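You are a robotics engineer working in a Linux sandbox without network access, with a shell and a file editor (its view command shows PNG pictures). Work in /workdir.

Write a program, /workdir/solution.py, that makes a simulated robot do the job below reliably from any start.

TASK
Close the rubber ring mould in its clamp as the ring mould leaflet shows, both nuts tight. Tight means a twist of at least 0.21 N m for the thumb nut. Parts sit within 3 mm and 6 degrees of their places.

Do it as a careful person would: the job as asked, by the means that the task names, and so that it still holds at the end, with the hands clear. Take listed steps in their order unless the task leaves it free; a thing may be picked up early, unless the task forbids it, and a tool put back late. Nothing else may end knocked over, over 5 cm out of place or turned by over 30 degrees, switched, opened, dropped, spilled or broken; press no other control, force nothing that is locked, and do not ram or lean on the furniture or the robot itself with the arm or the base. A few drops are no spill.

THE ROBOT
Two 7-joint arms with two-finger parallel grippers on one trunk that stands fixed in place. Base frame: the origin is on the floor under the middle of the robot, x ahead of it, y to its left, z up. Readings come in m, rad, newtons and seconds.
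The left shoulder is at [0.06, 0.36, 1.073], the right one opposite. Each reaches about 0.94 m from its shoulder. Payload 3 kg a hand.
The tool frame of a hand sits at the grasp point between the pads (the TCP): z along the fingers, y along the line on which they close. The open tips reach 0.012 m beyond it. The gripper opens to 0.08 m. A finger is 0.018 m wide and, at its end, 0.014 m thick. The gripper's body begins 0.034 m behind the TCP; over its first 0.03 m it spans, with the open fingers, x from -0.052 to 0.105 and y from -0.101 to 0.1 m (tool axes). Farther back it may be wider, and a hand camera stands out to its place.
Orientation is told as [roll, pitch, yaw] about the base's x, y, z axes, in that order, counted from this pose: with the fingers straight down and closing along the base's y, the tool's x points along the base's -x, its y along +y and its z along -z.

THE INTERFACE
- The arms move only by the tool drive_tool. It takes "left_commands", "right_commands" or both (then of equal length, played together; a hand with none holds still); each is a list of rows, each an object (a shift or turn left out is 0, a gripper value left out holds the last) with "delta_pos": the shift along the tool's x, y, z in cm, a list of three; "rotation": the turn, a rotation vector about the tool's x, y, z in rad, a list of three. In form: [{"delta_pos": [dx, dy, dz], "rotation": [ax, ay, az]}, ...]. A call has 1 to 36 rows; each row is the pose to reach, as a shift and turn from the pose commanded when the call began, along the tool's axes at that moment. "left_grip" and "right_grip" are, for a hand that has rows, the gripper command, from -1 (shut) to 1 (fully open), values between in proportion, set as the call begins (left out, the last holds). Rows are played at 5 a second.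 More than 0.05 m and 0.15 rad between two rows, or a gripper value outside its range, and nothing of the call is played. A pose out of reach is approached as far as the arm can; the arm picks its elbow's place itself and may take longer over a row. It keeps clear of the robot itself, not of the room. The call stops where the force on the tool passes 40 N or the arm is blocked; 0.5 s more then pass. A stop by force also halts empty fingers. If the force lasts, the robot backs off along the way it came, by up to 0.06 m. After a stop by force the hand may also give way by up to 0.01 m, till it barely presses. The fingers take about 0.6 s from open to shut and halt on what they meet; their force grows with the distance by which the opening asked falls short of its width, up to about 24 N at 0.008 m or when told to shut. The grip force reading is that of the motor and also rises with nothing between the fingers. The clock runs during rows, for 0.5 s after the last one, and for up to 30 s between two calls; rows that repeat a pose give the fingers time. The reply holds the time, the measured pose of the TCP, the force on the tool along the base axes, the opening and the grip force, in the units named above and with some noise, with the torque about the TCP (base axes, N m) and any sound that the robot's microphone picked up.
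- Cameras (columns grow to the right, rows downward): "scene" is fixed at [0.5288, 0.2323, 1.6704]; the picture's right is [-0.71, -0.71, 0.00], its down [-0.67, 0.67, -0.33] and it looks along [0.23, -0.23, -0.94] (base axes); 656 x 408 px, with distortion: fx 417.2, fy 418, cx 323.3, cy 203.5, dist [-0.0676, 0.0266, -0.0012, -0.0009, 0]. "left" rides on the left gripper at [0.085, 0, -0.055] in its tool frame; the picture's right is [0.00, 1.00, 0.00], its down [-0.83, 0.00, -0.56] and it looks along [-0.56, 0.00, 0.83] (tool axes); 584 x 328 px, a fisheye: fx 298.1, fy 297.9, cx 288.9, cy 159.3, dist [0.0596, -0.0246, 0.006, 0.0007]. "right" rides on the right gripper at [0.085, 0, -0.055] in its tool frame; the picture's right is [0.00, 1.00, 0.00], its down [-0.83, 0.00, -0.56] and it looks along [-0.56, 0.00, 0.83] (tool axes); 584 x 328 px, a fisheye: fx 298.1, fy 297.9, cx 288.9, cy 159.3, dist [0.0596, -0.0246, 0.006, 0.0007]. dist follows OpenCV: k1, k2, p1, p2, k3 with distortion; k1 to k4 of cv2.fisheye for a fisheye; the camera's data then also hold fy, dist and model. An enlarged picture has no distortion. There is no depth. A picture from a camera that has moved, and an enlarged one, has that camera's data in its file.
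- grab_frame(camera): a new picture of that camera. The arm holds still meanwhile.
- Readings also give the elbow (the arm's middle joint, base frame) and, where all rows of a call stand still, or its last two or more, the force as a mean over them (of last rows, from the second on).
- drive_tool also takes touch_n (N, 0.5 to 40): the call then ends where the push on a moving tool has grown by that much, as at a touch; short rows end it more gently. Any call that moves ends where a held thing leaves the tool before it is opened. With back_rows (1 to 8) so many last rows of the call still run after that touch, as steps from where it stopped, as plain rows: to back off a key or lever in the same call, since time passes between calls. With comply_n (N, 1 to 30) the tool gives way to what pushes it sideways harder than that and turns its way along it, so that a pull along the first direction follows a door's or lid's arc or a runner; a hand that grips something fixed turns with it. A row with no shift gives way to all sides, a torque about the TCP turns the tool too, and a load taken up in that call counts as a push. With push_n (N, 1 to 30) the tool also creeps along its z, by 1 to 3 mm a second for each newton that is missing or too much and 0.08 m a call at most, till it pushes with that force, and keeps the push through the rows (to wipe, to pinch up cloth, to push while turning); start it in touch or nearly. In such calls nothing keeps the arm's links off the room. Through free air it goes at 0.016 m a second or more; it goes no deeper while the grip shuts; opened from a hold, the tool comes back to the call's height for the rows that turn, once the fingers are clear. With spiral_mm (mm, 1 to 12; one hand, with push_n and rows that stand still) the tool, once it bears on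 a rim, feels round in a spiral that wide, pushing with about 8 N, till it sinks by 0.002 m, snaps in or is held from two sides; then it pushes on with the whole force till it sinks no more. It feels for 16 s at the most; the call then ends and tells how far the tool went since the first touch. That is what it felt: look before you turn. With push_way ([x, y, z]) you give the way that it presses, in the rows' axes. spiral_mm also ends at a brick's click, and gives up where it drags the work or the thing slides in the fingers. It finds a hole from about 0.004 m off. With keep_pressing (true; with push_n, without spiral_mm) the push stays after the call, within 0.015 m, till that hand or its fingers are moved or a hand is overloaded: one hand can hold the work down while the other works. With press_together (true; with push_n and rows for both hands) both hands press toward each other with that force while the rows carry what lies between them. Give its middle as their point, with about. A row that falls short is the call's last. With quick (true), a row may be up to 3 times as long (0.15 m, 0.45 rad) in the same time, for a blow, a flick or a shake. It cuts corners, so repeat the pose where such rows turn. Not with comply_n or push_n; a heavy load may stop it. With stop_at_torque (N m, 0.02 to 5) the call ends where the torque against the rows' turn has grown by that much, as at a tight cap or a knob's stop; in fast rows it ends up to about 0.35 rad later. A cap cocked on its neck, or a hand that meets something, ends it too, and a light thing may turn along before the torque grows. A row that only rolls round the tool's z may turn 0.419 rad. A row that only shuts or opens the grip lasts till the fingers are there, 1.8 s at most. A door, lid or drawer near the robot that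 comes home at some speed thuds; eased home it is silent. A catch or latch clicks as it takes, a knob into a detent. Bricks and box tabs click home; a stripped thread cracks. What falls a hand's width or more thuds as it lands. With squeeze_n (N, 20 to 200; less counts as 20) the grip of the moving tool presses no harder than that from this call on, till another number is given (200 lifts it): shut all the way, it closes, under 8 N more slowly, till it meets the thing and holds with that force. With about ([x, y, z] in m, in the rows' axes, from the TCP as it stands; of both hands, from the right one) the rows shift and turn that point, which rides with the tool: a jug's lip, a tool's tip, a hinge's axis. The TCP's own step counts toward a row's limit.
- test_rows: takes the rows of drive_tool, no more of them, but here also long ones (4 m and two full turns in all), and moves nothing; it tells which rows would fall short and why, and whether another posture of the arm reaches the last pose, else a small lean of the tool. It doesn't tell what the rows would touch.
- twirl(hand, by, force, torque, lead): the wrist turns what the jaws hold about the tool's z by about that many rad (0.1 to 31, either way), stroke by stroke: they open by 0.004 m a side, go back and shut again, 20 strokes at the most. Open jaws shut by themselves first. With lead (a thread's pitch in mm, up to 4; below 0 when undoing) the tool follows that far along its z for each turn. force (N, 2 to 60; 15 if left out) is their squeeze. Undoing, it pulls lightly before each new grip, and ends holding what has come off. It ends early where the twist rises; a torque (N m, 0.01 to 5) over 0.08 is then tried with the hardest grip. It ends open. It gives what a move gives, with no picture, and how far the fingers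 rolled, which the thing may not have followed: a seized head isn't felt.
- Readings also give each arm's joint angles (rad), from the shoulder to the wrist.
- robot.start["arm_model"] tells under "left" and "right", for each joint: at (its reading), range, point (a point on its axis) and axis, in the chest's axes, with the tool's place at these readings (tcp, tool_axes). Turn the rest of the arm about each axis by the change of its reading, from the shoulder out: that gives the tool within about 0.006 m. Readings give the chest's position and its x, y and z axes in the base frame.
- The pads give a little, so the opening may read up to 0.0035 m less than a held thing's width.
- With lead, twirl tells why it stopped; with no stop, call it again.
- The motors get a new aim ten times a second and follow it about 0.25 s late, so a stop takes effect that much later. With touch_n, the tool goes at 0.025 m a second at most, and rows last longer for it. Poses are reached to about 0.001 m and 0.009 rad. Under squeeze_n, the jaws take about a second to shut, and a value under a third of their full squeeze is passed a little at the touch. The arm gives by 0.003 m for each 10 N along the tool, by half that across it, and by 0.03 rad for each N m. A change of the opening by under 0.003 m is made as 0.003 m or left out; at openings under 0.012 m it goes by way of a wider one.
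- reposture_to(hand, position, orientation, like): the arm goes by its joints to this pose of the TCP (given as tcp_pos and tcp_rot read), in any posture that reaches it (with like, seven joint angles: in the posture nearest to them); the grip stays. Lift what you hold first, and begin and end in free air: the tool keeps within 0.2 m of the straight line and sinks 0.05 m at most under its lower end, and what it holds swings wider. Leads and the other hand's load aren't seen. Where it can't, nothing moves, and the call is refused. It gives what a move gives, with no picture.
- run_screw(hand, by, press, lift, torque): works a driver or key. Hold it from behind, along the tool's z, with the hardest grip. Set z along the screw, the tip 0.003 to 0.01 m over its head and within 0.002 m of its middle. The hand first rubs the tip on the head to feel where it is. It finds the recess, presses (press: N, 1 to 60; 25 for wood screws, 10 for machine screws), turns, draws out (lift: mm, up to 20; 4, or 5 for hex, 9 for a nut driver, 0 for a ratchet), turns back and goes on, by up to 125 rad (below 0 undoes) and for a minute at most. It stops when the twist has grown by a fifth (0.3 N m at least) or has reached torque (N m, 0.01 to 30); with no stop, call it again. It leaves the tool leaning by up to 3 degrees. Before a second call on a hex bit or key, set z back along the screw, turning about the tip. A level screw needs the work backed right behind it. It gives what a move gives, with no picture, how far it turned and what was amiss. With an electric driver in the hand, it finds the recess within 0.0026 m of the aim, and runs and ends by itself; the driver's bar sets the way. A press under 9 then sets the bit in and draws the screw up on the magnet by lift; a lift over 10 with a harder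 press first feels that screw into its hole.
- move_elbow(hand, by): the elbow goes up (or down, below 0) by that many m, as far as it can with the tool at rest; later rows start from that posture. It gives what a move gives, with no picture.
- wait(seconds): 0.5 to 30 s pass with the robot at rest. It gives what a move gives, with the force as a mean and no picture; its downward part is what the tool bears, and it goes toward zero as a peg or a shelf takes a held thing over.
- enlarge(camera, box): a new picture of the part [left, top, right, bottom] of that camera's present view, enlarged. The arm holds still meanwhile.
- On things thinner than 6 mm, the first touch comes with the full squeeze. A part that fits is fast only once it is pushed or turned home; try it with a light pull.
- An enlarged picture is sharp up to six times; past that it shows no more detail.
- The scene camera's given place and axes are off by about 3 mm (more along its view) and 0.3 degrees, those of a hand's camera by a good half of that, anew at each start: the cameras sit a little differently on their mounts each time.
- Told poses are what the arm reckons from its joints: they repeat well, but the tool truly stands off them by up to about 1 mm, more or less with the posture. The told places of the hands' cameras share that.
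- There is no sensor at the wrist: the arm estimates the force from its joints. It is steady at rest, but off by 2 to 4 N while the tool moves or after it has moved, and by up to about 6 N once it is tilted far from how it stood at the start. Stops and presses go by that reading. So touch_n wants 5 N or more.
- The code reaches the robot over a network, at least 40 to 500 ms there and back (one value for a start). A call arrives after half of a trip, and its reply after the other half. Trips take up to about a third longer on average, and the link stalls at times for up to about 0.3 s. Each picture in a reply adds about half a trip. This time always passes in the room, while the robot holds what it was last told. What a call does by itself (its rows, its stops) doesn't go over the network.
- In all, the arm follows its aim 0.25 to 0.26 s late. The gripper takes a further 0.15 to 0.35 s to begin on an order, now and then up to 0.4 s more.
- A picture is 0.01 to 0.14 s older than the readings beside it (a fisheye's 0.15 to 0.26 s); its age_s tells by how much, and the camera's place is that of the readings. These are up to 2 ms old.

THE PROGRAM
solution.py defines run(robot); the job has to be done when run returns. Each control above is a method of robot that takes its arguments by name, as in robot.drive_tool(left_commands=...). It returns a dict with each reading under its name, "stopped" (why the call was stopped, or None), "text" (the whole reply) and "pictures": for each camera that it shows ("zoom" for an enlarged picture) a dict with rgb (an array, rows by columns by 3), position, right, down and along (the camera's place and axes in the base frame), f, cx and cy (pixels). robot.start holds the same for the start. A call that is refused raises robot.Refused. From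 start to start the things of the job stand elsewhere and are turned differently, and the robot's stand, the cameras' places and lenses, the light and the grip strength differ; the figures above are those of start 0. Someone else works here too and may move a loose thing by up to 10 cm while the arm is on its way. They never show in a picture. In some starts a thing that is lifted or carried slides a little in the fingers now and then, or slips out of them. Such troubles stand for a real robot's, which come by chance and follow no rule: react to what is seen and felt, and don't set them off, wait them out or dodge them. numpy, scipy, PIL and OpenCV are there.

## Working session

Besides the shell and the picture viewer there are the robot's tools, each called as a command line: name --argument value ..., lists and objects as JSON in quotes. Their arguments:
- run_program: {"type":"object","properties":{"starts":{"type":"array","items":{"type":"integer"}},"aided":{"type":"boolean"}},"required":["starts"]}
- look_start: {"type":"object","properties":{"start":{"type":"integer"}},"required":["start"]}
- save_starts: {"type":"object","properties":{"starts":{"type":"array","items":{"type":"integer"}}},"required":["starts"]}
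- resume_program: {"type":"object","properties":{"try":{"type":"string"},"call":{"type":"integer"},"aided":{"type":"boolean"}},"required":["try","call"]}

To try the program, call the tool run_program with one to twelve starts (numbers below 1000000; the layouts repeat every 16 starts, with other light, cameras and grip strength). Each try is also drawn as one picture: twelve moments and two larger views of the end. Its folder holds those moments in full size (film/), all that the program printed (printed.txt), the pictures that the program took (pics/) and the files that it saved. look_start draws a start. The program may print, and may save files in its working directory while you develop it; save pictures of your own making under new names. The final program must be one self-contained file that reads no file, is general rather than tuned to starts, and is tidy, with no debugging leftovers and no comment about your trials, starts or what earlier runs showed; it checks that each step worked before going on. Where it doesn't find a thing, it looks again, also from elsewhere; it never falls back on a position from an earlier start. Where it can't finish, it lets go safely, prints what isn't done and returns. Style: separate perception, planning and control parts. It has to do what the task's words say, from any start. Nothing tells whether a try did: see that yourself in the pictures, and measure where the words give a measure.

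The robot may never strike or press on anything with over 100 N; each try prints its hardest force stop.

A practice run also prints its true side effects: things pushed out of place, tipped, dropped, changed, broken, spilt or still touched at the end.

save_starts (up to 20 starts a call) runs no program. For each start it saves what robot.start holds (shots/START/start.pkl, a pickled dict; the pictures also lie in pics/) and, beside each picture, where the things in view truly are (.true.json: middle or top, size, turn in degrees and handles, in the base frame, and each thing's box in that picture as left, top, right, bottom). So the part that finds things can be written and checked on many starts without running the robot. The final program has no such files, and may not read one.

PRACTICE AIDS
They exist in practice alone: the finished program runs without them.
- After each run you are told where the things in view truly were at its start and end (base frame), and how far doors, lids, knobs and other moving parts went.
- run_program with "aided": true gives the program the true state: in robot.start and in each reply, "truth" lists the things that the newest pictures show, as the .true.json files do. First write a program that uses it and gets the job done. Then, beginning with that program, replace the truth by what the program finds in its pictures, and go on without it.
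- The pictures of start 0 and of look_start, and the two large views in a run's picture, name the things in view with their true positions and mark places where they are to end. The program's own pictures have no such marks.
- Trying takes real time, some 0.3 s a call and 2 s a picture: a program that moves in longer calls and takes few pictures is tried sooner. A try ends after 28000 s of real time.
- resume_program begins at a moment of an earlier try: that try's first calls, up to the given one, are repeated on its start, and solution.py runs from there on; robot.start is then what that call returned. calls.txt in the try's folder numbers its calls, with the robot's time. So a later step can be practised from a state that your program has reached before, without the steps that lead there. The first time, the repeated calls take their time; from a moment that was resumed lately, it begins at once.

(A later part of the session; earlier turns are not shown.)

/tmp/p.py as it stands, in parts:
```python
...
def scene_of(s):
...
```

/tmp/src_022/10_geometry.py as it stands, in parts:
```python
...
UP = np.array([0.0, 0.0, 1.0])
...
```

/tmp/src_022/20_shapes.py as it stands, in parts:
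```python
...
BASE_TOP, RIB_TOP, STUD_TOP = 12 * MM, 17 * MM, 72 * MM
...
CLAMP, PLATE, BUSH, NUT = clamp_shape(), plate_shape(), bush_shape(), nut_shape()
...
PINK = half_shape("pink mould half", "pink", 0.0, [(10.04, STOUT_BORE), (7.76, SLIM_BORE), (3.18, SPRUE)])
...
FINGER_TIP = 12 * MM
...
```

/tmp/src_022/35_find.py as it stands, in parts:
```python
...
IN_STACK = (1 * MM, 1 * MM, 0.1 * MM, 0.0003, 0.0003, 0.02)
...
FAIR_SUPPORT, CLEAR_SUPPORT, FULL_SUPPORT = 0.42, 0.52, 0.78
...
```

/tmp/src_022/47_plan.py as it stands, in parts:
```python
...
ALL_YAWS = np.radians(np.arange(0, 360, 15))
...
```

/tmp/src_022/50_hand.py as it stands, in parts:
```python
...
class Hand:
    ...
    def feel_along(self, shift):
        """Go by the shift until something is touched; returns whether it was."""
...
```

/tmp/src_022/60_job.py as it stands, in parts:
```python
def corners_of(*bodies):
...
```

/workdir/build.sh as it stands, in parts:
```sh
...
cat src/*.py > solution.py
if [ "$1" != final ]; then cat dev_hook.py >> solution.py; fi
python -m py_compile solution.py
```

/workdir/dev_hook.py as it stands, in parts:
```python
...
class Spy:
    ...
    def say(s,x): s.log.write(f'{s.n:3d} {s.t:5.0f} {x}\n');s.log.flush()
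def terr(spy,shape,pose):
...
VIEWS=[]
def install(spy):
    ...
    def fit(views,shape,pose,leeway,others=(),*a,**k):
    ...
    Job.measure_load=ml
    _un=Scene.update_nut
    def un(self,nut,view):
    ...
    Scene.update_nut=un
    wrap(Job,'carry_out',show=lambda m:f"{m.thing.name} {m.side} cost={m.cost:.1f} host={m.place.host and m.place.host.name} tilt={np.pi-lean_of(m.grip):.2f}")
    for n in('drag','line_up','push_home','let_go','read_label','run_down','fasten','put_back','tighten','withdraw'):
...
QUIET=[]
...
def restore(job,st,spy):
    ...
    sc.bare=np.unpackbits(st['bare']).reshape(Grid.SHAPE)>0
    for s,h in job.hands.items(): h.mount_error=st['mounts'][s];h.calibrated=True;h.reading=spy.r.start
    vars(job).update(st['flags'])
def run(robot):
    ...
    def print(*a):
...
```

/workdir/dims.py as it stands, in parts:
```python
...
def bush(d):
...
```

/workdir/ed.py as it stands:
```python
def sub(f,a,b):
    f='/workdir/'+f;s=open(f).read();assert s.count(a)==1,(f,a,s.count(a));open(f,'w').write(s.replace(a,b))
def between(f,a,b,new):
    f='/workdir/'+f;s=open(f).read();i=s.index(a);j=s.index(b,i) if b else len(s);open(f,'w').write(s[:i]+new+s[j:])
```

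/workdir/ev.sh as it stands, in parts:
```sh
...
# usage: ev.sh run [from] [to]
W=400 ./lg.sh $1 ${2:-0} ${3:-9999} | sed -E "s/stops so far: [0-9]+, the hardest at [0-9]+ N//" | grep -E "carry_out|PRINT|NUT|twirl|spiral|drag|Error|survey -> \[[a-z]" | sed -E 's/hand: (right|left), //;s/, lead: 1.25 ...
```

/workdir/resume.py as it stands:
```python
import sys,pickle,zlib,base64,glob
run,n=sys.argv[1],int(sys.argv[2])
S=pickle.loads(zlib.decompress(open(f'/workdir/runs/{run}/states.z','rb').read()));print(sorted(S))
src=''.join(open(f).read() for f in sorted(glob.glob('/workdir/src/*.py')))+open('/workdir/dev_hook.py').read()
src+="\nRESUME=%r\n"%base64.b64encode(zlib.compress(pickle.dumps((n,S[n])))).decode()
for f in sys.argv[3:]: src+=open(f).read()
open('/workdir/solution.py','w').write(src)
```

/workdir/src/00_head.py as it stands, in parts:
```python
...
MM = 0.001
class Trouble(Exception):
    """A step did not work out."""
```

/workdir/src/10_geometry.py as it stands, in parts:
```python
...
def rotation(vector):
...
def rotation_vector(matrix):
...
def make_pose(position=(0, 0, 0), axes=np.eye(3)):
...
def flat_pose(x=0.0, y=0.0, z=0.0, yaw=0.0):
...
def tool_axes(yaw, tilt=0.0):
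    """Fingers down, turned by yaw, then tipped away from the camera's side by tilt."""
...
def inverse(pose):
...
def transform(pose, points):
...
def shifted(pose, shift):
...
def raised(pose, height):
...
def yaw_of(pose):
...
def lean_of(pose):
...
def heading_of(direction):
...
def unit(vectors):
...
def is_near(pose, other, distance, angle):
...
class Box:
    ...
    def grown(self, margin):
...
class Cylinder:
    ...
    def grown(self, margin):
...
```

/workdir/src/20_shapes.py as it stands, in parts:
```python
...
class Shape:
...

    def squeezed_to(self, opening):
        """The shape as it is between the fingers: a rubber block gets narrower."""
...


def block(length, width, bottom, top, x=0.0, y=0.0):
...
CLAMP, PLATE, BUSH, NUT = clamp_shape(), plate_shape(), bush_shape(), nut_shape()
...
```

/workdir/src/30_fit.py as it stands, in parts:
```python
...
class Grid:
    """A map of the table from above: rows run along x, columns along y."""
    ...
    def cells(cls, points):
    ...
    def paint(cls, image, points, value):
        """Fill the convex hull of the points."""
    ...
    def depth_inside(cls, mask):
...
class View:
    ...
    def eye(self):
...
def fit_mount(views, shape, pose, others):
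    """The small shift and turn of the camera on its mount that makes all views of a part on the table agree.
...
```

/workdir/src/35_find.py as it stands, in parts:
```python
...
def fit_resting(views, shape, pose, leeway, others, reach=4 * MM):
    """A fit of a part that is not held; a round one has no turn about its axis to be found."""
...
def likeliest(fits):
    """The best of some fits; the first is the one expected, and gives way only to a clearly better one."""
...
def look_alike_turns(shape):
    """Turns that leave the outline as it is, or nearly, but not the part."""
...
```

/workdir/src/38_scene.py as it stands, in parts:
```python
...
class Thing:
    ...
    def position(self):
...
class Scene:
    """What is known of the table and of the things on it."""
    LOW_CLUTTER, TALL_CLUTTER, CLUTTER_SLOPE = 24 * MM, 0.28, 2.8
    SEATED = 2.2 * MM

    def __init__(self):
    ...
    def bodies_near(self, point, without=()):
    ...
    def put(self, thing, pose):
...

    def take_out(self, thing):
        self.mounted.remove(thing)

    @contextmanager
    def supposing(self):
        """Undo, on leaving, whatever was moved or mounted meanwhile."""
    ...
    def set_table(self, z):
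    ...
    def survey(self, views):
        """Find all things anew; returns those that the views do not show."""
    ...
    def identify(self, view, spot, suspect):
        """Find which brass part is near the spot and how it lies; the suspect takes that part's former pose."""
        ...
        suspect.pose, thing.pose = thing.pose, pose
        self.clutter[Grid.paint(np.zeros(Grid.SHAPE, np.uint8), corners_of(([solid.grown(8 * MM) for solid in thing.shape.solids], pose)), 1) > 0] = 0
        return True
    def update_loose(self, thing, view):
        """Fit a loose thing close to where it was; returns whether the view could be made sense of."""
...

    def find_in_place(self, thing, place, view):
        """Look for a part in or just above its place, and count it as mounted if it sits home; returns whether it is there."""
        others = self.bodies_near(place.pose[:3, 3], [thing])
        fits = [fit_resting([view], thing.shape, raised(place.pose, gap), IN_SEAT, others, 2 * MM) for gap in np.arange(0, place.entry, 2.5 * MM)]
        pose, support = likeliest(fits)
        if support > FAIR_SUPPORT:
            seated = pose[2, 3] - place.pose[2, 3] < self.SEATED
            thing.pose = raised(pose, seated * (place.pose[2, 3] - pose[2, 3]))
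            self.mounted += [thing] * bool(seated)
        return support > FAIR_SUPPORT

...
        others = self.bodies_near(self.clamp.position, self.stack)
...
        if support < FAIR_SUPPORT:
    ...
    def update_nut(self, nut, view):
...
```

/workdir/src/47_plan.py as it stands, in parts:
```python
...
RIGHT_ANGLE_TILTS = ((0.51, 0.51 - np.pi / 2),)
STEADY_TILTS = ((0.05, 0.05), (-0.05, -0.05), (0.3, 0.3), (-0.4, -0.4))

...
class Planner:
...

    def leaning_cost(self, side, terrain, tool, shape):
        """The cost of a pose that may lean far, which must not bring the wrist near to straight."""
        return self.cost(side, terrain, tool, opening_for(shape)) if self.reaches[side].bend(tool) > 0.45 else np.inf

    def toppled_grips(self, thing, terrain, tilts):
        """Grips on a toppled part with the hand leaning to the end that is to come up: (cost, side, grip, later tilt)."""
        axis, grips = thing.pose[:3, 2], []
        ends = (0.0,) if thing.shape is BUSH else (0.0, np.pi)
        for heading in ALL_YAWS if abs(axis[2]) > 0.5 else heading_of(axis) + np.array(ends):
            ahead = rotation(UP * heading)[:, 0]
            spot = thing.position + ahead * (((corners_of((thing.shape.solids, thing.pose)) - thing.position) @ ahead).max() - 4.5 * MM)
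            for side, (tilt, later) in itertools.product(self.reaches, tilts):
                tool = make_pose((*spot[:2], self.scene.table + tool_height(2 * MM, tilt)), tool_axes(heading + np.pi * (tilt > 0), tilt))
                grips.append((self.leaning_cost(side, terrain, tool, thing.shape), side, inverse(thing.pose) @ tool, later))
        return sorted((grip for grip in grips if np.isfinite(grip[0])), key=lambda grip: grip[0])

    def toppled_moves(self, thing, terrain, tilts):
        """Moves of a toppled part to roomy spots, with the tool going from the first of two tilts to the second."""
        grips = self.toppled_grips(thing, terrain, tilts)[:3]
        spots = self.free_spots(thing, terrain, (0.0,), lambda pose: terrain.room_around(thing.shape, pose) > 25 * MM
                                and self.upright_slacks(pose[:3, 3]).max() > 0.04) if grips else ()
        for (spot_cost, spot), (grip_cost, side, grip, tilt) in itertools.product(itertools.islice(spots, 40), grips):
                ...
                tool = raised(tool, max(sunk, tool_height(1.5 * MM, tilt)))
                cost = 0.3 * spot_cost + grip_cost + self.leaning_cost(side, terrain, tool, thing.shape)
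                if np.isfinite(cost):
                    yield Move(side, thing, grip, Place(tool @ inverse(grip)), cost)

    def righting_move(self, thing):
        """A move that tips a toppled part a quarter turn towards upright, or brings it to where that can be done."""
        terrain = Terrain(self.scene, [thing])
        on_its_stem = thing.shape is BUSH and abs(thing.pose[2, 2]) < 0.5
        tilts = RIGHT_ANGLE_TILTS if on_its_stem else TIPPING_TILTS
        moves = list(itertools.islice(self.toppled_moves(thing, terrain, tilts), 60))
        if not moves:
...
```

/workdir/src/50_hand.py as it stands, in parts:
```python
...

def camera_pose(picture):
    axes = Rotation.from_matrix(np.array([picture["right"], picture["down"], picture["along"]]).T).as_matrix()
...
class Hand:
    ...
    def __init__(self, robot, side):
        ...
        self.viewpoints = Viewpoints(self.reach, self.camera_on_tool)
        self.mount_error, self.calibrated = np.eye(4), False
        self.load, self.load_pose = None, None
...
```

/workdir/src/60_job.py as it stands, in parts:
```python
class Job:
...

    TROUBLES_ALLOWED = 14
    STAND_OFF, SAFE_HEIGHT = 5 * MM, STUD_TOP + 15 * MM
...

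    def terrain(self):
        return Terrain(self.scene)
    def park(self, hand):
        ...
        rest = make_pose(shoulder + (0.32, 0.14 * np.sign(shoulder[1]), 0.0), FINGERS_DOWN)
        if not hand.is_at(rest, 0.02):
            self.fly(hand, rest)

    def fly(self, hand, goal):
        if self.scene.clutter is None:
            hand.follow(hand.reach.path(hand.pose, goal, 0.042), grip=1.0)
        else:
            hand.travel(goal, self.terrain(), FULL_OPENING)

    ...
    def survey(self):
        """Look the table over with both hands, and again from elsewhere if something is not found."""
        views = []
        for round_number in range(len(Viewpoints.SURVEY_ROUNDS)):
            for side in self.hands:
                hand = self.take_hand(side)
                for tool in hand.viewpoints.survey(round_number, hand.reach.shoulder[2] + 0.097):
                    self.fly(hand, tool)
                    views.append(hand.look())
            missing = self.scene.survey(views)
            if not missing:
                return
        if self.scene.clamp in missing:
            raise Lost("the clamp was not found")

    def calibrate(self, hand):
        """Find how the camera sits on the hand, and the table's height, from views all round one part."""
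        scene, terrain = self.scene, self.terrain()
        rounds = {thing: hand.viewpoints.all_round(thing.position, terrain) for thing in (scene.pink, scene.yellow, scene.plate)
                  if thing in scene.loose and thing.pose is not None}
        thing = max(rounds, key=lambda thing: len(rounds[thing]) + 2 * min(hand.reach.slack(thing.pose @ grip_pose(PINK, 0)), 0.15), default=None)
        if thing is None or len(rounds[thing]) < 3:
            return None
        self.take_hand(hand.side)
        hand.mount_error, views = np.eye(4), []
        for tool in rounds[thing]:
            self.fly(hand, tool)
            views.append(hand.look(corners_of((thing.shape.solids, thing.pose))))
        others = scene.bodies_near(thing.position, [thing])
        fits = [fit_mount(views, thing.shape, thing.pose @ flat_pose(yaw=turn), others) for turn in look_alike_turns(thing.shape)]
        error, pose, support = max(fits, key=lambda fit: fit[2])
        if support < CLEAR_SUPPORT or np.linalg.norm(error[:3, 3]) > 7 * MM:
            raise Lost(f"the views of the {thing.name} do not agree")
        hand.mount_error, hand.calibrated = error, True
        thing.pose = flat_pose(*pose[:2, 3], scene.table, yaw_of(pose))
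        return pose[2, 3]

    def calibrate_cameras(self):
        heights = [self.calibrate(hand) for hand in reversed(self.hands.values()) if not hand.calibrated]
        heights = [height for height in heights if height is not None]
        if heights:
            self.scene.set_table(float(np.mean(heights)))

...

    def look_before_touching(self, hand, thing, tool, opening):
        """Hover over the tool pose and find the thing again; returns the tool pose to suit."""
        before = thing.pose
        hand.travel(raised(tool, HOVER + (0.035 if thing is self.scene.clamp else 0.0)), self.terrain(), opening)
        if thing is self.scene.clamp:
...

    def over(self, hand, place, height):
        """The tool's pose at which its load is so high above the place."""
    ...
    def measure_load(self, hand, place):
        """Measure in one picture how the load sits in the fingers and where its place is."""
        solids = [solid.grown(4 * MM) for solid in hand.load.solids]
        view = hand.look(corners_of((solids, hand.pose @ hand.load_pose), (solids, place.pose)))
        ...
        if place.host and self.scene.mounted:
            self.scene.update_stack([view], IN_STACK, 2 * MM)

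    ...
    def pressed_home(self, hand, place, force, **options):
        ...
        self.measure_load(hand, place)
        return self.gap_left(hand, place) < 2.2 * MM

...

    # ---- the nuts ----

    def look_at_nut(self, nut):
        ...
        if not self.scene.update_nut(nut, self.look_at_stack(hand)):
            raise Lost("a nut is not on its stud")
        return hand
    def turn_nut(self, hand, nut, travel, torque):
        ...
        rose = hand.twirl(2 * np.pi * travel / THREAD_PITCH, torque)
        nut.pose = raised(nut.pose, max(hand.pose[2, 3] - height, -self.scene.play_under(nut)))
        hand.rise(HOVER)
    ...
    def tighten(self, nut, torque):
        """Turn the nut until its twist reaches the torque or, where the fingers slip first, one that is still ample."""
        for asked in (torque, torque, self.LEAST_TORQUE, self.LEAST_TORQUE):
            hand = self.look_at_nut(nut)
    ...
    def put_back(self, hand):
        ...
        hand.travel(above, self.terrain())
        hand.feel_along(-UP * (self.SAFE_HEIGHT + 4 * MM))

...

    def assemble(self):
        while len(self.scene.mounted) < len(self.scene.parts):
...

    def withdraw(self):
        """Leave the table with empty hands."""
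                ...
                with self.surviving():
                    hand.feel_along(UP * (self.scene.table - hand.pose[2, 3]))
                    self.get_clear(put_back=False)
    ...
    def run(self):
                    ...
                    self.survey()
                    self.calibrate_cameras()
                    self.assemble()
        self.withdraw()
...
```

```bash
cd /workdir && python - <<'E'
from ed import *
f='src/60_job.py'
between(f,'    TROUBLES_ALLOWED','    def terrain','''    TROUBLES_ALLOWED, MOVES_ALLOWED = 14, 24
    STAND_OFF, SAFE_HEIGHT = 5 * MM, STUD_TOP + 15 * MM
    NUT_PLAY = 0.7 * MM
    RUNNING_TORQUE, SNUG_TORQUE, LEAST_TORQUE, FULL_TORQUE = 0.08, 0.2, 0.3, 0.42
    SIDE_STEPS = ((0, 0), (0.9, 0), (-0.9, 0), (0, 1.3), (0, -1.3), (1.8, 0), (-1.8, 0))

    def __init__(self, robot):
        self.robot = robot
        self.hands = {side: Hand(robot, side) for side in ("right", "left")}
        self.scene = Scene()
        self.planner = Planner(self.scene, {side: hand.reach for side, hand in self.hands.items()})
        self.working_side = None
        self.calibrated = self.label_known = self.nuts_tight = False

''')
between(f,'        if not hand.is_at(rest, 0.02):','    def fly','''        try:
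            if not hand.is_at(rest, 0.02):
                self.fly(hand, rest)
        finally:
            if hand.pose[2, 3] > rest[2, 3] - 0.08:
                hand.straighten()

''')
between(f,'        views = []\n        for round_number','    def look_before_touching','''        views = []
        for hand in self.hands.values():
            if self.working_side:
                self.park(hand)
        for round_number in range(len(Viewpoints.SURVEY_ROUNDS)):
            for side in self.hands:
                hand = self.take_hand(side)
                for tool in hand.viewpoints.survey(round_number, hand.reach.shoulder[2] + 0.097):
                    self.fly(hand, tool)
                    views.append(hand.look())
            missing = self.scene.survey(views)
            if not missing:
                return
        if self.scene.clamp in missing:
            raise Lost("the clamp was not found")

    def touch_table(self):
        """Feel how high the table is."""
        side, tool = self.planner.bare_spot()
        hand = self.take_hand(side)
        hand.travel(raised(tool, 14 * MM), self.terrain(), 0.02)
        if not hand.feel_down(26 * MM):
            self.scene.table = None
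            raise Lost("the table is not as high as it looked")
        self.scene.set_table(hand.pose[2, 3] - FINGER_TIP)
        hand.rise(HOVER)

    def calibrate(self, hand):
        """Find how the camera sits on the hand from views all round one part."""
        scene, terrain = self.scene, self.terrain()
        rounds = {thing: hand.viewpoints.all_round(thing.position, terrain) for thing in (scene.pink, scene.yellow, scene.plate)
                  if thing in scene.loose and thing.stands}
        thing = max(rounds, key=lambda thing: len(rounds[thing]) + 2 * min(hand.reach.slack(thing.pose @ grip_pose(PINK, 0)), 0.15), default=None)
        if thing is None or len(rounds[thing]) < 3:
            return
        self.take_hand(hand.side)
        hand.mount_error, views = np.eye(4), []
        for tool in rounds[thing]:
            self.fly(hand, tool)
            views.append(hand.look(corners_of((thing.shape.solids, thing.pose))))
        others = scene.bodies_near(thing.position, [thing])
        resting = flat_pose(*thing.position[:2], scene.table, yaw_of(thing.pose))
        fits = [fit_mount(views, thing.shape, resting @ flat_pose(yaw=turn), others) for turn in look_alike_turns(thing.shape)]
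        error, pose, support = max(fits, key=lambda fit: fit[2])
        if support < CLEAR_SUPPORT or np.linalg.norm(error[:3, 3]) > 7 * MM:
            raise Lost(f"the views of the {thing.name} do not agree")
        hand.mount_error = error
        thing.pose = flat_pose(*pose[:2, 3], scene.table, yaw_of(pose))

    def calibrate_cameras(self):
        self.touch_table()
        for hand in sorted(self.hands.values(), key=lambda hand: hand.side != self.working_side):
            self.calibrate(hand)
        self.calibrated = True

    def bring_camera(self, target, normal=None):
        """Take the better placed camera to look at the target from the side of the normal; returns its hand, or None."""
        terrain = self.terrain()
        tools = {side: tool for side, hand in self.hands.items() if (tool := hand.viewpoints.facing(target, normal, terrain)) is not None}
        if not tools:
            return None
        side = max(tools, key=lambda side: self.hands[side].reach.slack(tools[side]) + 0.05 * (side == self.working_side))
        hand = self.take_hand(side)
        self.fly(hand, tools[side])
        return hand

    def look_at_stack(self, hand):
        view = hand.look(corners_of(*[(thing.shape.solids, thing.pose) for thing in self.scene.stack]))
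        if not self.scene.update_stack(view):
            raise Lost("the clamp is not where it was")
        return view

    def look_for_brass(self, spot, suspect):
        """Look closely at a spot of the table; returns whether a brass part was found there."""
        hand = self.bring_camera(spot)
        surroundings = corners_of(([block(0.11, 0.11, 0.0, BUSH.height)], flat_pose(*spot[:2], self.scene.table)))
        return hand is not None and self.scene.identify(hand.look(surroundings), spot, suspect)

    def look_for_missing(self):
        """Look closely where a part that the survey did not find may be: in its place, or toppled on the table."""
        scene = self.scene
        thing, place = next((step for step in assembly_steps(scene) if step[0] not in scene.mounted), (None, None))
        if thing in scene.missing and self.label_known and (hand := self.bring_camera(place.pose[:3, 3])):
            scene.find_in_place(thing, place, self.look_at_stack(hand))
        for spot in scene.brass_spots:
            for suspect in [part for part in scene.missing if part.shape.is_round][:1]:
                self.look_for_brass(spot, suspect)

    def read_label(self):
        """Turn the clamp's frame so that the sprue comes to lie at the side with the label."""
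        clamp, shares = self.scene.clamp, {}
        for side in (-1, 1):
            plain = any(share is not None and abs(share - 0.5) > 0.42 for share in shares.values())
            if not plain and (hand := self.bring_camera(transform(clamp.pose, (0, side * 0.03, 6 * MM)), side * clamp.pose[:3, 1])):
                shares[side] = self.scene.label_share(self.look_at_stack(hand), side)
        if all(share is None for share in shares.values()):
            raise Lost("neither long side of the clamp could be seen")
        front, back = (0.55 if shares.get(side) is None else shares[side] for side in (-1, 1))
        if back > front:
            clamp.pose = clamp.pose @ flat_pose(yaw=np.pi)
        self.label_known = True

''')
between(f,'        before = thing.pose\n','    def over(self','''        before, margin = thing.pose, 13 * MM if thing.shape.is_round else 4 * MM
        hand.travel(raised(tool, HOVER + (0.035 if thing is self.scene.clamp else 0.0)), self.terrain(), opening)
        if thing is self.scene.clamp:
            self.look_at_stack(hand)
        elif not self.scene.update_loose(thing, hand.look(corners_of(([solid.grown(margin) for solid in thing.shape.solids], before)))):
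            raise Lost(f"the {thing.name} is not where it was")
        if thing.pose is None or not is_near(thing.pose, before, 10 * MM, 0.3):
            raise Outdated(f"the {thing.name} lies otherwise than was planned for")
        return thing.pose @ inverse(before) @ tool

    # ---- handling ----

    def come_down(self, hand, thing, tool):
        """Lower the fingers beside the thing, feeling for anything in the way."""
        above_tips = thing.shape.height - (TIP_HEIGHTS[thing.shape] if thing.stands else 0.0)
        hand.settle(raised(tool, max(above_tips, 6 * MM) + self.STAND_OFF))
        if hand.feel_down(hand.pose[2, 3] - tool[2, 3]) and hand.pose[2, 3] - tool[2, 3] > 2 * MM:
            raise Lost(f"the fingers came down on something at the {thing.name}")

    def drag(self, drag):
        hand, thing = self.take_hand(drag.side), drag.thing
        self.come_down(hand, thing, self.look_before_touching(hand, thing, drag.start, drag.opening))
        stroke = drag.shift + FINGER_GAP * unit(drag.shift)
        hand.follow(hand.reach.path(hand.pose, shifted(hand.pose, stroke), 6 * MM))
        hand.follow([shifted(hand.pose, -FINGER_GAP * unit(drag.shift))])
        hand.rise(HOVER)
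        thing.pose = shifted(thing.pose, drag.shift)

    def pick(self, hand, move):
        thing = move.thing
        self.come_down(hand, thing, self.look_before_touching(hand, thing, thing.pose @ move.grip, opening_for(thing.shape)))
        load_pose = inverse(move.grip)
        load_pose[[0, 2], 3] = (inverse(hand.pose) @ thing.pose)[[0, 2], 3]
        hand.grip(thing.shape, load_pose)
        self.scene.held = thing
        hand.rise(15 * MM)

''')
sub(f,"self.scene.update_stack([view], IN_STACK, 2 * MM)","self.scene.update_stack(view, IN_STACK, 2 * MM)")
between(f,'        return self.gap_left(hand, place) < 2.2 * MM','    # ---- the nuts','''        return self.gap_left(hand, place) < Scene.SEATED

    def push_home(self, hand, place):
        """Lower the load into its place; where it catches, feel round for the way in or try a little to the side."""
        for shift in self.SIDE_STEPS:
            aside = replace(place, offset=place.offset @ flat_pose(*np.multiply(shift, MM)))
            hand.settle(self.over(hand, aside, place.entry + 3 * MM))
            hand.feel_down(self.gap_left(hand, place) + 4 * MM)
            if place.host is None or self.pressed_home(hand, place, 12.0):
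                return
            if not hand.load.soft and self.pressed_home(hand, place, 14.0, spiral_mm=3):
                return
            if self.gap_left(hand, place) < place.entry - 1.2 * MM and self.pressed_home(hand, place, 24.0, wiggle=hand.load.soft):
                return
            hand.rise(place.entry + 8 * MM - self.gap_left(hand, place))
        raise Trouble(f"the {hand.load.name} does not go home")

    def let_go(self, hand, thing, pose):
        hand.open_to(opening_for(thing.shape))
        self.scene.put(thing, pose)
        self.scene.held = None
        hand.rise(HOVER)

    def carry_out(self, move):
        hand, thing, place = self.take_hand(move.side), move.thing, move.place
        self.pick(hand, move)
        self.line_up(hand, place)
        self.push_home(hand, place)
        self.let_go(hand, thing, place.pose)
        if place.host:
            self.check_in_place(hand, thing, place)
        elif thing.shape.is_round and not self.look_for_brass(thing.position, thing):
            raise Lost(f"the {thing.name} is not where it was put down")

    def check_in_place(self, hand, thing, place):
        """Make sure that a part has stayed in its place, if need be from a second viewpoint."""
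        with self.scene.supposing():
            self.scene.mounted.append(thing)
            view = hand.look(corners_of(*[(part.shape.solids, part.pose) for part in self.scene.stack]))
        if not (self.scene.update_stack(view, without=[thing]) and self.scene.find_in_place(thing, place, view)):
            hand = self.bring_camera(place.pose[:3, 3]) or hand
            if not self.scene.find_in_place(thing, place, self.look_at_stack(hand)):
                raise Lost(f"the {thing.name} has not stayed in its place")

''')
sub(f,'''            raise Lost("a nut is not on its stud")''','''            self.scene.take_out(nut)
            raise Lost("a nut is not on its stud")''')
sub(f,"max(hand.pose[2, 3] - height, -self.scene.play_under(nut)))","min(max(hand.pose[2, 3] - height, -self.scene.play_under(nut)), 0.0))")
sub(f,"(torque, torque, self.LEAST_TORQUE, self.LEAST_TORQUE)","(torque, *[self.LEAST_TORQUE] * 3)")
sub(f,"hand.feel_along(-UP * (self.SAFE_HEIGHT + 4 * MM))","hand.feel_down(self.SAFE_HEIGHT + 4 * MM)")
sub(f,"hand.feel_along(UP * (self.scene.table - hand.pose[2, 3]))","hand.feel_down(hand.pose[2, 3] - self.scene.table)")
between(f,'    def assemble','    def withdraw','''    def make_move(self, move):
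        tools = move.tools
        try:
            (self.drag if isinstance(move, Drag) else self.carry_out)(move)
        except Outdated as change:
            print(f"Planning anew: {change}.")
        except Trouble:
            self.planner.note_failure(move.side, tools)
            raise

    def assemble(self):
        for _ in range(self.MOVES_ALLOWED):
            if all(nut in self.scene.mounted for nut in self.scene.nuts) and not self.nuts_tight:
                self.fasten()
            if not self.left_to_do():
                return
            move = self.planner.clamp_move()
            if move is None and not self.label_known:
                self.read_label()
            self.make_move(move or self.planner.next_move())

''')
sub(f,'''                    self.calibrate_cameras()
''','''                    if not self.calibrated:
                        self.calibrate_cameras()
                    self.look_for_missing()
''')
f='src/50_hand.py'
sub(f,'''def camera_pose''','''class Outdated(Trouble):
    """A plan no longer suits what is seen."""


def camera_pose''')
sub(f,"self.mount_error, self.calibrated = np.eye(4), False","self.mount_error = np.eye(4)")
E
grep -n "def update_stack" -A16 src/38_scene.py
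```

```text
199:    def update_stack(self, view, leeway=ON_TABLE, reach=4 * MM):
200-        """Fit the clamp and what is mounted close to where they were; returns whether the view bears them out."""
201-        others = self.bodies_near(self.clamp.position, self.stack)
202-        pose, support = fit_pose([view], self.stack_shape(), self.clamp.pose, leeway, others, levelled(self.clamp.pose), reach)
203-        if support < FAIR_SUPPORT:
204-            return False
205-        self.move_stack(pose)
206-        for thing in self.stack:
207-            others = self.bodies_near(thing.position, [thing])
208-            if self.mounted and thing.shape is not NUT and share_shown(view, thing.shape, thing.pose, others) > 0.25:
209-                pose, support = fit_resting([view], thing.shape, levelled(thing.pose), IN_STACK, others, 1.5 * MM)
210-                thing.pose = pose if support > FAIR_SUPPORT else thing.pose
211-        return True
212-
213-    def update_nut(self, nut, view):
214-        """Find how high a nut stands on its stud; returns whether the view bears it out."""
215-        stud = min((transform(self.clamp.pose, (*stud, 0.0)) for stud in STUDS), key=lambda foot: np.linalg.norm(foot - nut.position))
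```

```bash
cd /workdir && python - <<'E'
from ed import *
sub('src/20_shapes.py','''    def squeezed_to''','''    def padded(self, margin):
        return [solid.grown(margin) for solid in self.solids]

    def squeezed_to''')
f='src/38_scene.py'
between(f,"        self.clutter[Grid.paint(np.zeros","        return True","        Grid.paint(self.clutter, corners_of((thing.shape.padded(8 * MM), pose)), 0.0)\n")
between(f,"    def find_in_place","    def update_stack",'''    def find_in_place(self, thing, place, view):
        """Look for a part in or just above its place, and count it as mounted if it sits home; returns whether it is there."""
        thing.pose, others = place.pose, self.bodies_near(place.pose[:3, 3], [thing])
        if thing.shape is NUT:
            found = seated = self.update_nut(thing, view)
        else:
            pose, support = likeliest([fit_resting([view], thing.shape, raised(place.pose, gap), IN_SEAT, others, 2 * MM)
                                       for gap in np.arange(0, place.entry + 1 * MM, 2.5 * MM)])
            found, seated = support > FAIR_SUPPORT, pose[2, 3] - place.pose[2, 3] < 3 * MM
            thing.pose = place.pose if seated else pose
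        if found and seated:
            self.mounted.append(thing)
        return found

''')
sub(f,"    SEATED = 2.2 * MM\n","")
between(f,"    def take_out","    @contextmanager","")
f='src/60_job.py'
sub(f,"< Scene.SEATED","< self.SEATED")
sub(f,"    NUT_PLAY = 0.7 * MM\n","    SEATED, NUT_PLAY = 2.2 * MM, 0.7 * MM\n")
sub(f,"self.scene.take_out(nut)","self.scene.mounted.remove(nut)")
between(f,"        with self.scene.supposing():\n            self.scene.mounted.append(thing)","            hand = self.bring_camera(place","        if not self.scene.find_in_place(thing, place, self.look_at_stack(hand)):\n")
sub(f,"corners_of(([solid.grown(margin) for solid in thing.shape.solids], before))","corners_of((thing.shape.padded(margin), before))")
sub(f,"solids = [solid.grown(4 * MM) for solid in hand.load.solids]","solids = hand.load.padded(4 * MM)")
sub(f,'''            scene.find_in_place(thing, place, self.look_at_stack(hand))
''','''            if not scene.find_in_place(thing, place, self.look_at_stack(hand)):
                thing.pose = None
''')
h='dev_hook.py'
sub(h,"h.mount_error=st['mounts'][s];h.calibrated=True;","h.mount_error=st['mounts'][s];")
sub(h,"    vars(job).update(st['flags'])","    vars(job).update(st['flags']);job.calibrated=True")
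sub(h,"    _un=Scene.update_nut","""    _fp=Scene.find_in_place
    def fp(self,thing,place,view):
        k=len(VIEWS);r=_fp(self,thing,place,view)
        spy.say(f"    INPLACE {thing.name} {r} mounted={thing in self.mounted} {[(round((v[4][2,3]-place.pose[2,3])*1e3,1),round(v[5],2)) for v in VIEWS[k:k+4]]}");return r
    Scene.find_in_place=fp
    _id=Scene.identify
    def idf(self,view,spot,suspect):
        QUIET.append(1);r=_id(self,view,spot,suspect);QUIET.pop()
        spy.say(f"    IDENT {suspect.name} {r} {[(t.name,t.position*1e3,round(np.degrees(lean_of(t.pose))),terr(spy,t.shape,t.pose)) for t in self.loose if t.shape.is_round and t.pose is not None]}");return r
    Scene.identify=idf
    _st=Scene.set_table
    def st(self,z): spy.say(f'    TABLE {self.table*1e3:.1f} -> {z*1e3:.1f}');_st(self,z)
    Scene.set_table=st
    _fm=fit_mount
    def fm(*a):
        r=_fm(*a);spy.say(f'    MOUNT {r[0][:3,3]*1e3} {np.degrees(rotation_vector(r[0]))*10} z={r[1][2,3]*1e3:.1f} sup={r[2]:.2f}');return r
    globals()['fit_mount']=fm
    _un=Scene.update_nut""")
sub(h,"show=lambda m:f\"{m.thing.name} {m.side} cost={m.cost:.1f} host={m.place.host and m.place.host.name} tilt={np.pi-lean_of(m.grip):.2f}\"","show=lambda m:f\"{m.thing.name} {m.side} cost={m.cost:.1f} host={m.place.host and m.place.host.name} tilt={[round(np.pi-lean_of(t),2) for t in m.tools]}\"")
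sub('ev.sh','carry_out|PRINT','carry_out|IDENT|TABLE|repost|PRINT')
E
./build.sh && python /tmp/p.py 0 16
cat > /tmp/q.py <<'E'
import sys; sys.path.insert(0,'/tmp'); sys.path.insert(0,'/workdir')
from p import *
rng=np.random.default_rng(int(sys.argv[1]))
for s in range(int(sys.argv[1]),16,2):
  for name,ri in (('stout',0),('slim',0),('bush',0),('bush',1)):
    sc,P=scene_of(s);t=getattr(sc,name);t0=time.time()
    if name=='bush':
        for th,pl in assembly_steps(sc)[:-1]: th.pose=pl.pose;sc.mounted.append(th)
    ter=Terrain(sc,[t])
    for _ in range(200):
        p=t.position[:2]+rng.normal(0,.03,2)
        if Grid.depth_inside(ter.heights==0)[Grid.cells(p)]>.014: break
    t.pose=flat_pose(*p,.74,rng.uniform(0,6.28))@t.shape.rests[ri];o=[]
    for k in range(5):
        if t.stands: break
        m=P.righting_move(t)
        if m is None: o.append('NONE');break
        o.append(f"{m.side[0]}{[round(np.pi-lean_of(x),2) for x in m.tools]} {np.linalg.norm(m.place.pose[:2,3]-t.position[:2]):.2f} c{m.cost:.1f}")
        q=m.place.pose;l=lean_of(q)
        if l<.5 or (l>2.6 and name!='bush'): t.pose=flat_pose(*q[:2,3],.74)
        elif l>2.6: t.pose=q
        else: t.pose=flat_pose(*transform(q,UP*t.shape.height*.6)[:2],.74,heading_of(q[:3,2]))@t.shape.rests[0]
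    print(s,name,ri,' | '.join(o),round(time.time()-t0,1))
E
python /tmp/q.py 0 > /tmp/o1 & python /tmp/q.py 1 > /tmp/o2; wait; cat /tmp/o1 /tmp/o2 | sed 's/np.float64//g'
```

```text
0 cla:r>[-0.01 -0.03]2.2 21.1 | thu:r>[-0.04 -0.04]-0.8t0.20 5.4 | yel:r 2.6 | sto:l 0.3 | sli:lt0.20 1.9 | pin:l 2.2 | pre:r 0.3 | thu:r 0.3 | thu:r 0.3 | spr:rt0.20 1.8 7.5
1 cla:l>[-0.01  0.  ]0.0 3.4 | yel:l 2.4 | sto:l 0.0 | sli:l 0.0 | pin:r 0.2 | pre:r 0.1 | thu:l 0.0 | thu:l 0.0 | spr:r 0.0 4.2
2 yel:r 3.0 | sto:r 0.0 | sli:l 0.1 | pin:l 0.0 | pre:r 0.0 | thu:l 0.0 | thu:l 0.0 | spr:l 0.0 1.0
3 yel:l 2.6 | sto:r 0.0 | sli:l 0.0 | pin:r 0.0 | pre:l 2.2 | thu:r 0.0 | thu:l 0.0 | spr:r 0.0 0.9
4 yel:lt0.20 3.5 | sto:l 0.3 | sli:l 0.0 | pin:l 0.2 | pre:l 0.1 | thu:l 0.0 | thu:l 0.2 | spr:l 0.0 1.1
5 cla:r>[-0.06  0.  ]0.0 12.6 | sto:l>[-0.1  0. ]0.5t0.65 8.1 | yel:l 2.7 | sto:l 0.2 | sli:l 0.1 | pin:l 0.1 | pre:l 0.1 | thu:l 0.0 | thu:r 0.0 | spr:l 0.0 5.2
6 cla:r>[-0.04 -0.01]1.8 9.2 | yel:r 2.5 | sto:r 0.0 | sli:r 0.0 | pin:r 0.6 | pre:r 0.0 | thu:r 0.0 | thu:r 0.0 | spr:lt0.35 3.8 4.9
7 yel:lt0.20 3.3 | sto:l 0.0 | sli:l 0.0 | pin:l 0.2 | pre:l 0.1 | thu:l 0.0 | thu:r 1.1 | spr:l 0.0 0.8
8 yel:l 2.5 | sto:l 0.0 | sli:l 0.1 | pin:lt0.35 7.8 | pre:l 0.0 | thu:l 0.0 | thu:r 0.0 | spr:r 0.0 1.1
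9 pin:r>[0. 0.]0.8 2.3 | yel:l 2.3 | sto:l 0.0 | sli:lt0.20 2.6 | pin:r 1.9 | pre:l 0.1 | thu:l 0.1 | thu:l 2.6 | spr:l 0.0 2.1
10 yel:r 3.0 | sto:l 0.0 | sli:l 0.0 | pin:l 0.3 | pre:lt0.20 5.1 | thu:l 0.0 | thu:l 2.0 | spr:l 0.2 1.3
11 spr:l>[ 0.03 -0.04]0.0 0.9 | yel:l 2.8 | sto:l 0.0 | sli:l 0.0 | pin:r 0.1 | pre:l 0.0 | thu:r 0.0 | thu:l 0.0 | spr:l 0.0 2.2
12 DRAG pressure plate right [-0.04  0.   -0.  ] t0.35 2.5 | yel:r 2.4 | sto:r 0.0 | sli:r 0.1 | pin:r 0.2 | pre:r 0.0 | thu:r 0.0 | thu:r 0.0 | spr:r 0.0 1.4
13 thu:r>[-0.1  -0.09]0.3t0.35 5.2 | yel:lt0.20 3.0 | sto:l 0.0 | sli:l 0.0 | pin:r 0.3 | pre:r 0.0 | thu:r 0.0 | thu:l 0.0 | spr:l 0.0 2.5
14 yel:l 2.8 | sto:r 0.2 | sli:r 0.1 | pin:r 0.1 | pre:r 0.1 | thu:r 0.0 | thu:r 0.0 | spr:l 0.0 0.9
15 cla:r>[-0.04  0.08]0.9t0.20 20.5 | yel:l 2.6 | sto:l 0.2 | sli:lt0.20 1.8 | pin:r 2.7 | pre:l 1.2 | thu:l 0.0 | thu:r 0.4 | spr:lt0.50 4.9 4.7
0 stout 0 l[0.51, 0.87] 0.01 c0.0 0.1
0 slim 0 l[0.51, 0.87] 0.03 c0.7 0.2
0 bush 0 r[0.51, 1.06] 0.13 c0.8 0.2
0 bush 1 r[0.87, 0.51] 0.03 c0.1 | r[0.05, 0.05] 0.03 c0.3 | r[0.51, 1.06] 0.01 c0.0 0.6
2 stout 0 r[0.87, 0.51] 0.02 c0.1 0.2
2 slim 0 l[0.51, 0.87] 0.13 c0.6 0.5
2 bush 0 l[0.05, 0.05] 0.11 c1.0 | r[0.51, 1.06] 0.05 c0.8 0.9
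2 bush 1 l[0.05, 0.05] 0.03 c0.1 | l[0.51, 0.87] 0.02 c0.0 | l[0.05, 0.05] 0.10 c1.2 | r[0.51, 1.06] 0.02 c0.3 3.9
4 stout 0 l[0.4, 0.4] 0.12 c2.5 | l[0.51, 0.87] 0.01 c0.2 0.5
4 slim 0 l[0.05, 0.05] 0.09 c2.4 | l[0.51, 0.87] 0.05 c0.4 0.5
4 bush 0 l[0.51, 1.06] 0.01 c0.1 0.1
4 bush 1 l[0.51, 0.87] 0.02 c0.0 | l[0.05, 0.05] 0.03 c0.0 | r[0.51, 1.06] 0.01 c0.0 0.4
6 stout 0 l[0.51, 0.87] 0.01 c0.5 0.1
6 slim 0 l[0.51, 0.87] 0.01 c0.0 0.1
6 bush 0 NONE 0.0
6 bush 1 NONE 0.1
8 stout 0 r[0.87, 0.51] 0.00 c0.0 0.1
8 slim 0 NONE 0.0
8 bush 0 NONE 0.0
8 bush 1 r[0.51, 0.87] 0.02 c0.0 | r[0.05, 0.05] 0.03 c0.0 | l[0.51, 1.06] 0.01 c0.0 0.5
10 stout 0 l[0.87, 0.51] 0.00 c0.2 0.1
10 slim 0 r[0.51, 0.87] 0.01 c0.0 0.1
10 bush 0 l[0.51, 1.06] 0.12 c1.6 0.3
10 bush 1 l[0.51, 0.87] 0.09 c2.4 | NONE 0.3
12 stout 0 r[0.51, 0.87] 0.02 c2.2 0.2
12 slim 0 r[0.4, 0.4] 0.00 c2.2 | r[0.51, 0.87] 0.06 c0.3 0.5
12 bush 0 l[0.51, 1.06] 0.01 c0.0 0.1
12 bush 1 r[0.87, 0.51] 0.02 c0.0 | l[0.05, 0.05] 0.03 c0.0 | r[0.51, 1.06] 0.01 c0.1 0.5
14 stout 0 l[0.4, 0.4] 0.12 c0.7 | l[0.51, 0.87] 0.01 c0.3 1.0
14 slim 0 NONE 0.0
14 bush 0 r[0.51, 1.06] 0.04 c0.1 0.1
14 bush 1 l[0.87, 0.51] 0.02 c0.0 | r[0.51, 1.06] 0.01 c0.0 0.2
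1 stout 0 NONE 0.0
1 slim 0 NONE 0.0
1 bush 0 r[0.51, 1.06] 0.01 c2.1 0.3
1 bush 1 r[0.51, 0.87] 0.02 c0.0 | r[0.05, 0.05] 0.03 c0.0 | r[0.51, 1.06] 0.01 c0.0 0.7
3 stout 0 r[0.51, 0.87] 0.01 c0.0 0.2
3 slim 0 l[0.51, 0.87] 0.01 c0.0 0.2
3 bush 0 NONE 0.0
3 bush 1 r[0.05, 0.05] 0.04 c0.2 | r[0.51, 0.87] 0.05 c0.3 | NONE 3.7
5 stout 0 l[0.3, 0.3] 0.05 c0.5 | l[0.51, 0.87] 0.15 c1.2 1.1
5 slim 0 l[0.51, 0.87] 0.02 c0.6 0.3
5 bush 0 l[0.51, 1.06] 0.01 c0.3 0.2
5 bush 1 l[0.87, 0.51] 0.02 c0.0 | l[0.51, 1.06] 0.01 c0.3 0.3
7 stout 0 l[0.05, 0.05] 0.04 c2.1 | r[0.51, 0.87] 0.01 c0.0 0.5
7 slim 0 r[0.51, 0.87] 0.01 c0.0 0.2
7 bush 0 l[0.05, 0.05] 0.03 c2.1 | l[0.51, 1.06] 0.03 c0.2 0.6
7 bush 1 l[0.87, 0.51] 0.02 c0.2 | l[0.4, 0.4] 0.03 c0.0 | l[0.51, 1.06] 0.01 c0.0 1.0
9 stout 0 l[0.87, 0.51] 0.02 c0.1 0.2
9 slim 0 NONE 0.0
9 bush 0 r[0.51, 1.06] 0.01 c0.0 0.2
9 bush 1 l[0.51, 0.87] 0.02 c0.0 | l[0.05, 0.05] 0.03 c0.0 | r[0.51, 1.06] 0.01 c0.0 0.6
11 stout 0 l[0.87, 0.51] 0.00 c0.0 0.1
11 slim 0 l[0.51, 0.87] 0.04 c2.2 0.2
11 bush 0 l[0.51, 1.06] 0.01 c0.0 0.1
11 bush 1 r[0.87, 0.51] 0.02 c0.0 | l[0.05, 0.05] 0.03 c0.0 | l[0.51, 1.06] 0.01 c0.0 0.4
13 stout 0 r[0.51, 0.87] 0.00 c0.0 0.1
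13 slim 0 l[0.05, 0.05] 0.02 c0.0 | l[0.51, 0.87] 0.02 c0.1 0.4
13 bush 0 l[0.05, 0.05] 0.03 c0.1 | l[0.51, 1.06] 0.04 c0.2 0.4
13 bush 1 l[0.51, 0.87] 0.05 c0.1 | NONE 0.2
15 stout 0 l[0.51, 0.87] 0.00 c0.1 0.1
15 slim 0 l[0.4, 0.4] 0.02 c0.2 | l[0.87, 0.51] 0.01 c0.2 0.5
15 bush 0 NONE 0.0
15 bush 1 NONE 0.0
```

```bash
cd /workdir && sed -i 's/if m is None: o.append(.NONE.);break/if m is None: o.append(f"NONE room={Grid.depth_inside(Terrain(sc,[t]).heights==0)[Grid.cells(t.position)]:.3f} slack={P.upright_slacks(t.position)} grips={len(P.toppled_grips(t,Terrain(sc,[t]),STEADY_TILTS))}");break/' /tmp/q.py && (python /tmp/q.py 0 > /tmp/o1 & python /tmp/q.py 1 > /tmp/o2; wait; cat /tmp/o1 /tmp/o2 | sed 's/np.float64//g' | grep NONE)
```

```text
6 bush 0 NONE room=0.070 slack=[-0.06 -0.14] grips=0 0.0
6 bush 1 NONE room=0.031 slack=[-0.09 -0.23] grips=0 0.1
8 slim 0 NONE room=0.058 slack=[0.04 0.04] grips=0 0.1
8 bush 0 NONE room=0.081 slack=[0.03 0.16] grips=0 0.0
10 bush 1 l[0.51, 0.87] 0.09 c2.4 | NONE room=0.076 slack=[ 0.06 -0.22] grips=0 0.4
14 slim 0 NONE room=0.055 slack=[0.02 0.03] grips=0 0.1
1 stout 0 NONE room=0.030 slack=[ 0.22 -0.09] grips=0 0.1
1 slim 0 NONE room=0.030 slack=[0.19 0.28] grips=0 0.1
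3 bush 0 NONE room=0.050 slack=[0.08 0.06] grips=0 0.0
3 bush 1 r[0.05, 0.05] 0.04 c0.2 | r[0.51, 0.87] 0.05 c0.3 | NONE room=0.057 slack=[0.03 0.08] grips=0 2.1
9 slim 0 NONE room=0.042 slack=[-0.03 -0.06] grips=0 0.0
13 bush 1 l[0.51, 0.87] 0.05 c0.1 | NONE room=0.059 slack=[0.19 0.07] grips=0 0.4
15 bush 0 NONE room=0.035 slack=[-0.08 -0.14] grips=0 0.1
15 bush 1 NONE room=0.064 slack=[-0.11 -0.14] grips=0 0.1
```

```bash
cd /workdir && python - <<'E'
from ed import *
f='src/47_plan.py'
sub(f,"STEADY_TILTS = ((0.05, 0.05), (-0.05, -0.05), (0.3, 0.3), (-0.4, -0.4))","STEADY_TILTS = tuple(zip(TILTS, TILTS))")
between(f,"    def leaning_cost","    def toppled_moves",'''    def leaning_cost(self, side, terrain, tool, shape):
        """The cost of a pose that may lean so far as to bring the wrist near to straight."""
        lean = np.pi - lean_of(tool)
        if lean > 0.7 and self.reaches[side].bend(tool) < 0.45:
            return np.inf
        return self.cost(side, terrain, tool, opening_for(shape)) + lean

    def toppled_grips(self, thing, terrain, tilts):
        """Grips on a toppled part near the end that is to come up, the best first: (cost, side, grip, later tilt)."""
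        axis, grips = thing.pose[:3, 2], []
        ends = (0.0,) if thing.shape is BUSH else (0.0, np.pi)
        for heading in ALL_YAWS if abs(axis[2]) > 0.5 else heading_of(axis) + np.array(ends):
            ahead = rotation(UP * heading)[:, 0]
            spot = thing.position + ahead * (((corners_of((thing.shape.solids, thing.pose)) - thing.position) @ ahead).max() - 4.5 * MM)
            for side, (tilt, later), turn in itertools.product(self.reaches, tilts, (0.0, np.pi)):
                if tilt == later or (tilt > later) == (turn > 0):
                    tool = make_pose((*spot[:2], self.scene.table + tool_height(2 * MM, tilt)), tool_axes(heading + turn, tilt))
                    grips.append((self.leaning_cost(side, terrain, tool, thing.shape), side, inverse(thing.pose) @ tool, later))
        return sorted((grip for grip in grips if np.isfinite(grip[0])), key=lambda grip: grip[0])

''')
sub(f,"self.upright_slacks(pose[:3, 3]).max() > 0.04) if grips","self.upright_slacks(pose[:3, 3]).max() > 0.05) if grips")
sub(f,'''    def righting_move(self, thing):
        """A move that tips a toppled part a quarter turn towards upright, or brings it to where that can be done."""
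        terrain = Terrain(self.scene, [thing])
        on_its_stem = thing.shape is BUSH and abs(thing.pose[2, 2]) < 0.5
        tilts = RIGHT_ANGLE_TILTS if on_its_stem else TIPPING_TILTS
''','''    def righting_move(self, thing):
        """A move that tips a toppled part a quarter turn towards upright, or brings it to where that can be done."""
        terrain = Terrain(self.scene, [thing])
        onto_stem = thing.shape is BUSH and abs(thing.pose[2, 2]) < 0.5
        tilts = RIGHT_ANGLE_TILTS if onto_stem else TIPPING_TILTS
''')
sub(f,"cost = 0.3 * spot_cost + grip_cost + self.leaning_cost(side, terrain, tool, thing.shape)\n","cost = 0.3 * spot_cost + grip_cost + self.leaning_cost(side, terrain, tool, thing.shape)\n                cost += 25 * max(0.0, 0.12 - np.linalg.norm(spot[:2, 3] - self.scene.clamp.position[:2]) + 0.05)\n")
sub(f,"max(0.0, 0.12 - np.linalg.norm(spot[:2, 3] - self.scene.clamp.position[:2]) + 0.05)","max(0.0, 0.17 - np.linalg.norm(spot[:2, 3] - self.scene.clamp.position[:2]))")
sub(f,"moves = list(itertools.islice(self.toppled_moves(thing, terrain, tilts), 60))","moves = list(self.toppled_moves(thing, terrain, tilts))")
E
(python /tmp/q.py 0 > /tmp/o1 & python /tmp/q.py 1 > /tmp/o2; wait; cat /tmp/o1 /tmp/o2 | sed 's/np.float64//g' | grep NONE;  cat /tmp/o1 /tmp/o2 | awk '{print $NF}' | sort -n | tail -3)
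```

```text
4 slim 0 NONE room=0.025 slack=[ 0.04 -0.14] grips=0 0.1
6 bush 0 NONE room=0.070 slack=[-0.06 -0.14] grips=0 0.0
6 bush 1 NONE room=0.031 slack=[-0.09 -0.23] grips=0 0.2
8 slim 0 NONE room=0.058 slack=[0.04 0.04] grips=0 0.1
14 slim 0 NONE room=0.055 slack=[0.02 0.03] grips=0 0.1
1 stout 0 NONE room=0.030 slack=[ 0.22 -0.09] grips=0 0.1
3 bush 0 NONE room=0.050 slack=[0.08 0.06] grips=0 0.1
9 slim 0 NONE room=0.042 slack=[-0.03 -0.06] grips=0 0.1
15 bush 0 NONE room=0.035 slack=[-0.08 -0.14] grips=0 0.0
15 bush 1 NONE room=0.064 slack=[-0.11 -0.14] grips=0 0.2
2.3
3.8
4.8
```

```bash
cd /workdir && cat > /tmp/e1.py <<'E'

def experiment(job,spy):
    sc=job.scene
    def peek(hand,tag):
        hand.look()
        spy.say(f"    PEEK {tag} {[(t['centre'],t['tilt']) for t in spy.truth if 'bush' in t['name']]}")
    def let_go(self,hand,thing,pose):
        peek(hand,'touched');hand.open_to(opening_for(thing.shape));peek(hand,'opened')
        self.scene.put(thing,pose);self.scene.held=None;hand.rise(HOVER)
    Job.let_go=let_go
    for k in range(7):
        try:
            if sc.bush.stands:
                p0=sc.bush.position.copy()
                m=job.planner.best_spot_move(sc.bush,(0.0,),lambda p:np.linalg.norm(p[:3,3]-p0)>.03 and job.planner.upright_slacks(p[:3,3]).max()>.05,lambda p:0.0)
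            else: m=job.planner.righting_move(sc.bush)
            job.make_move(m)
        except Trouble as e:
            print('T',e);job.get_clear();job.survey();job.look_for_missing()
E
python resume.py 022_start43 47 /tmp/e1.py
```

```text
[47, 61, 81, 127, 148, 170, 190, 210, 229, 242, 257, 264, 270, 291, 335, 337, 344, 352, 361, 369, 402, 404, 412, 418, 436, 442, 481, 483, 489, 496, 503, 509, 549, 551, 557, 563, 577, 583, 625, 627, 635, 641, 663, 670]
```

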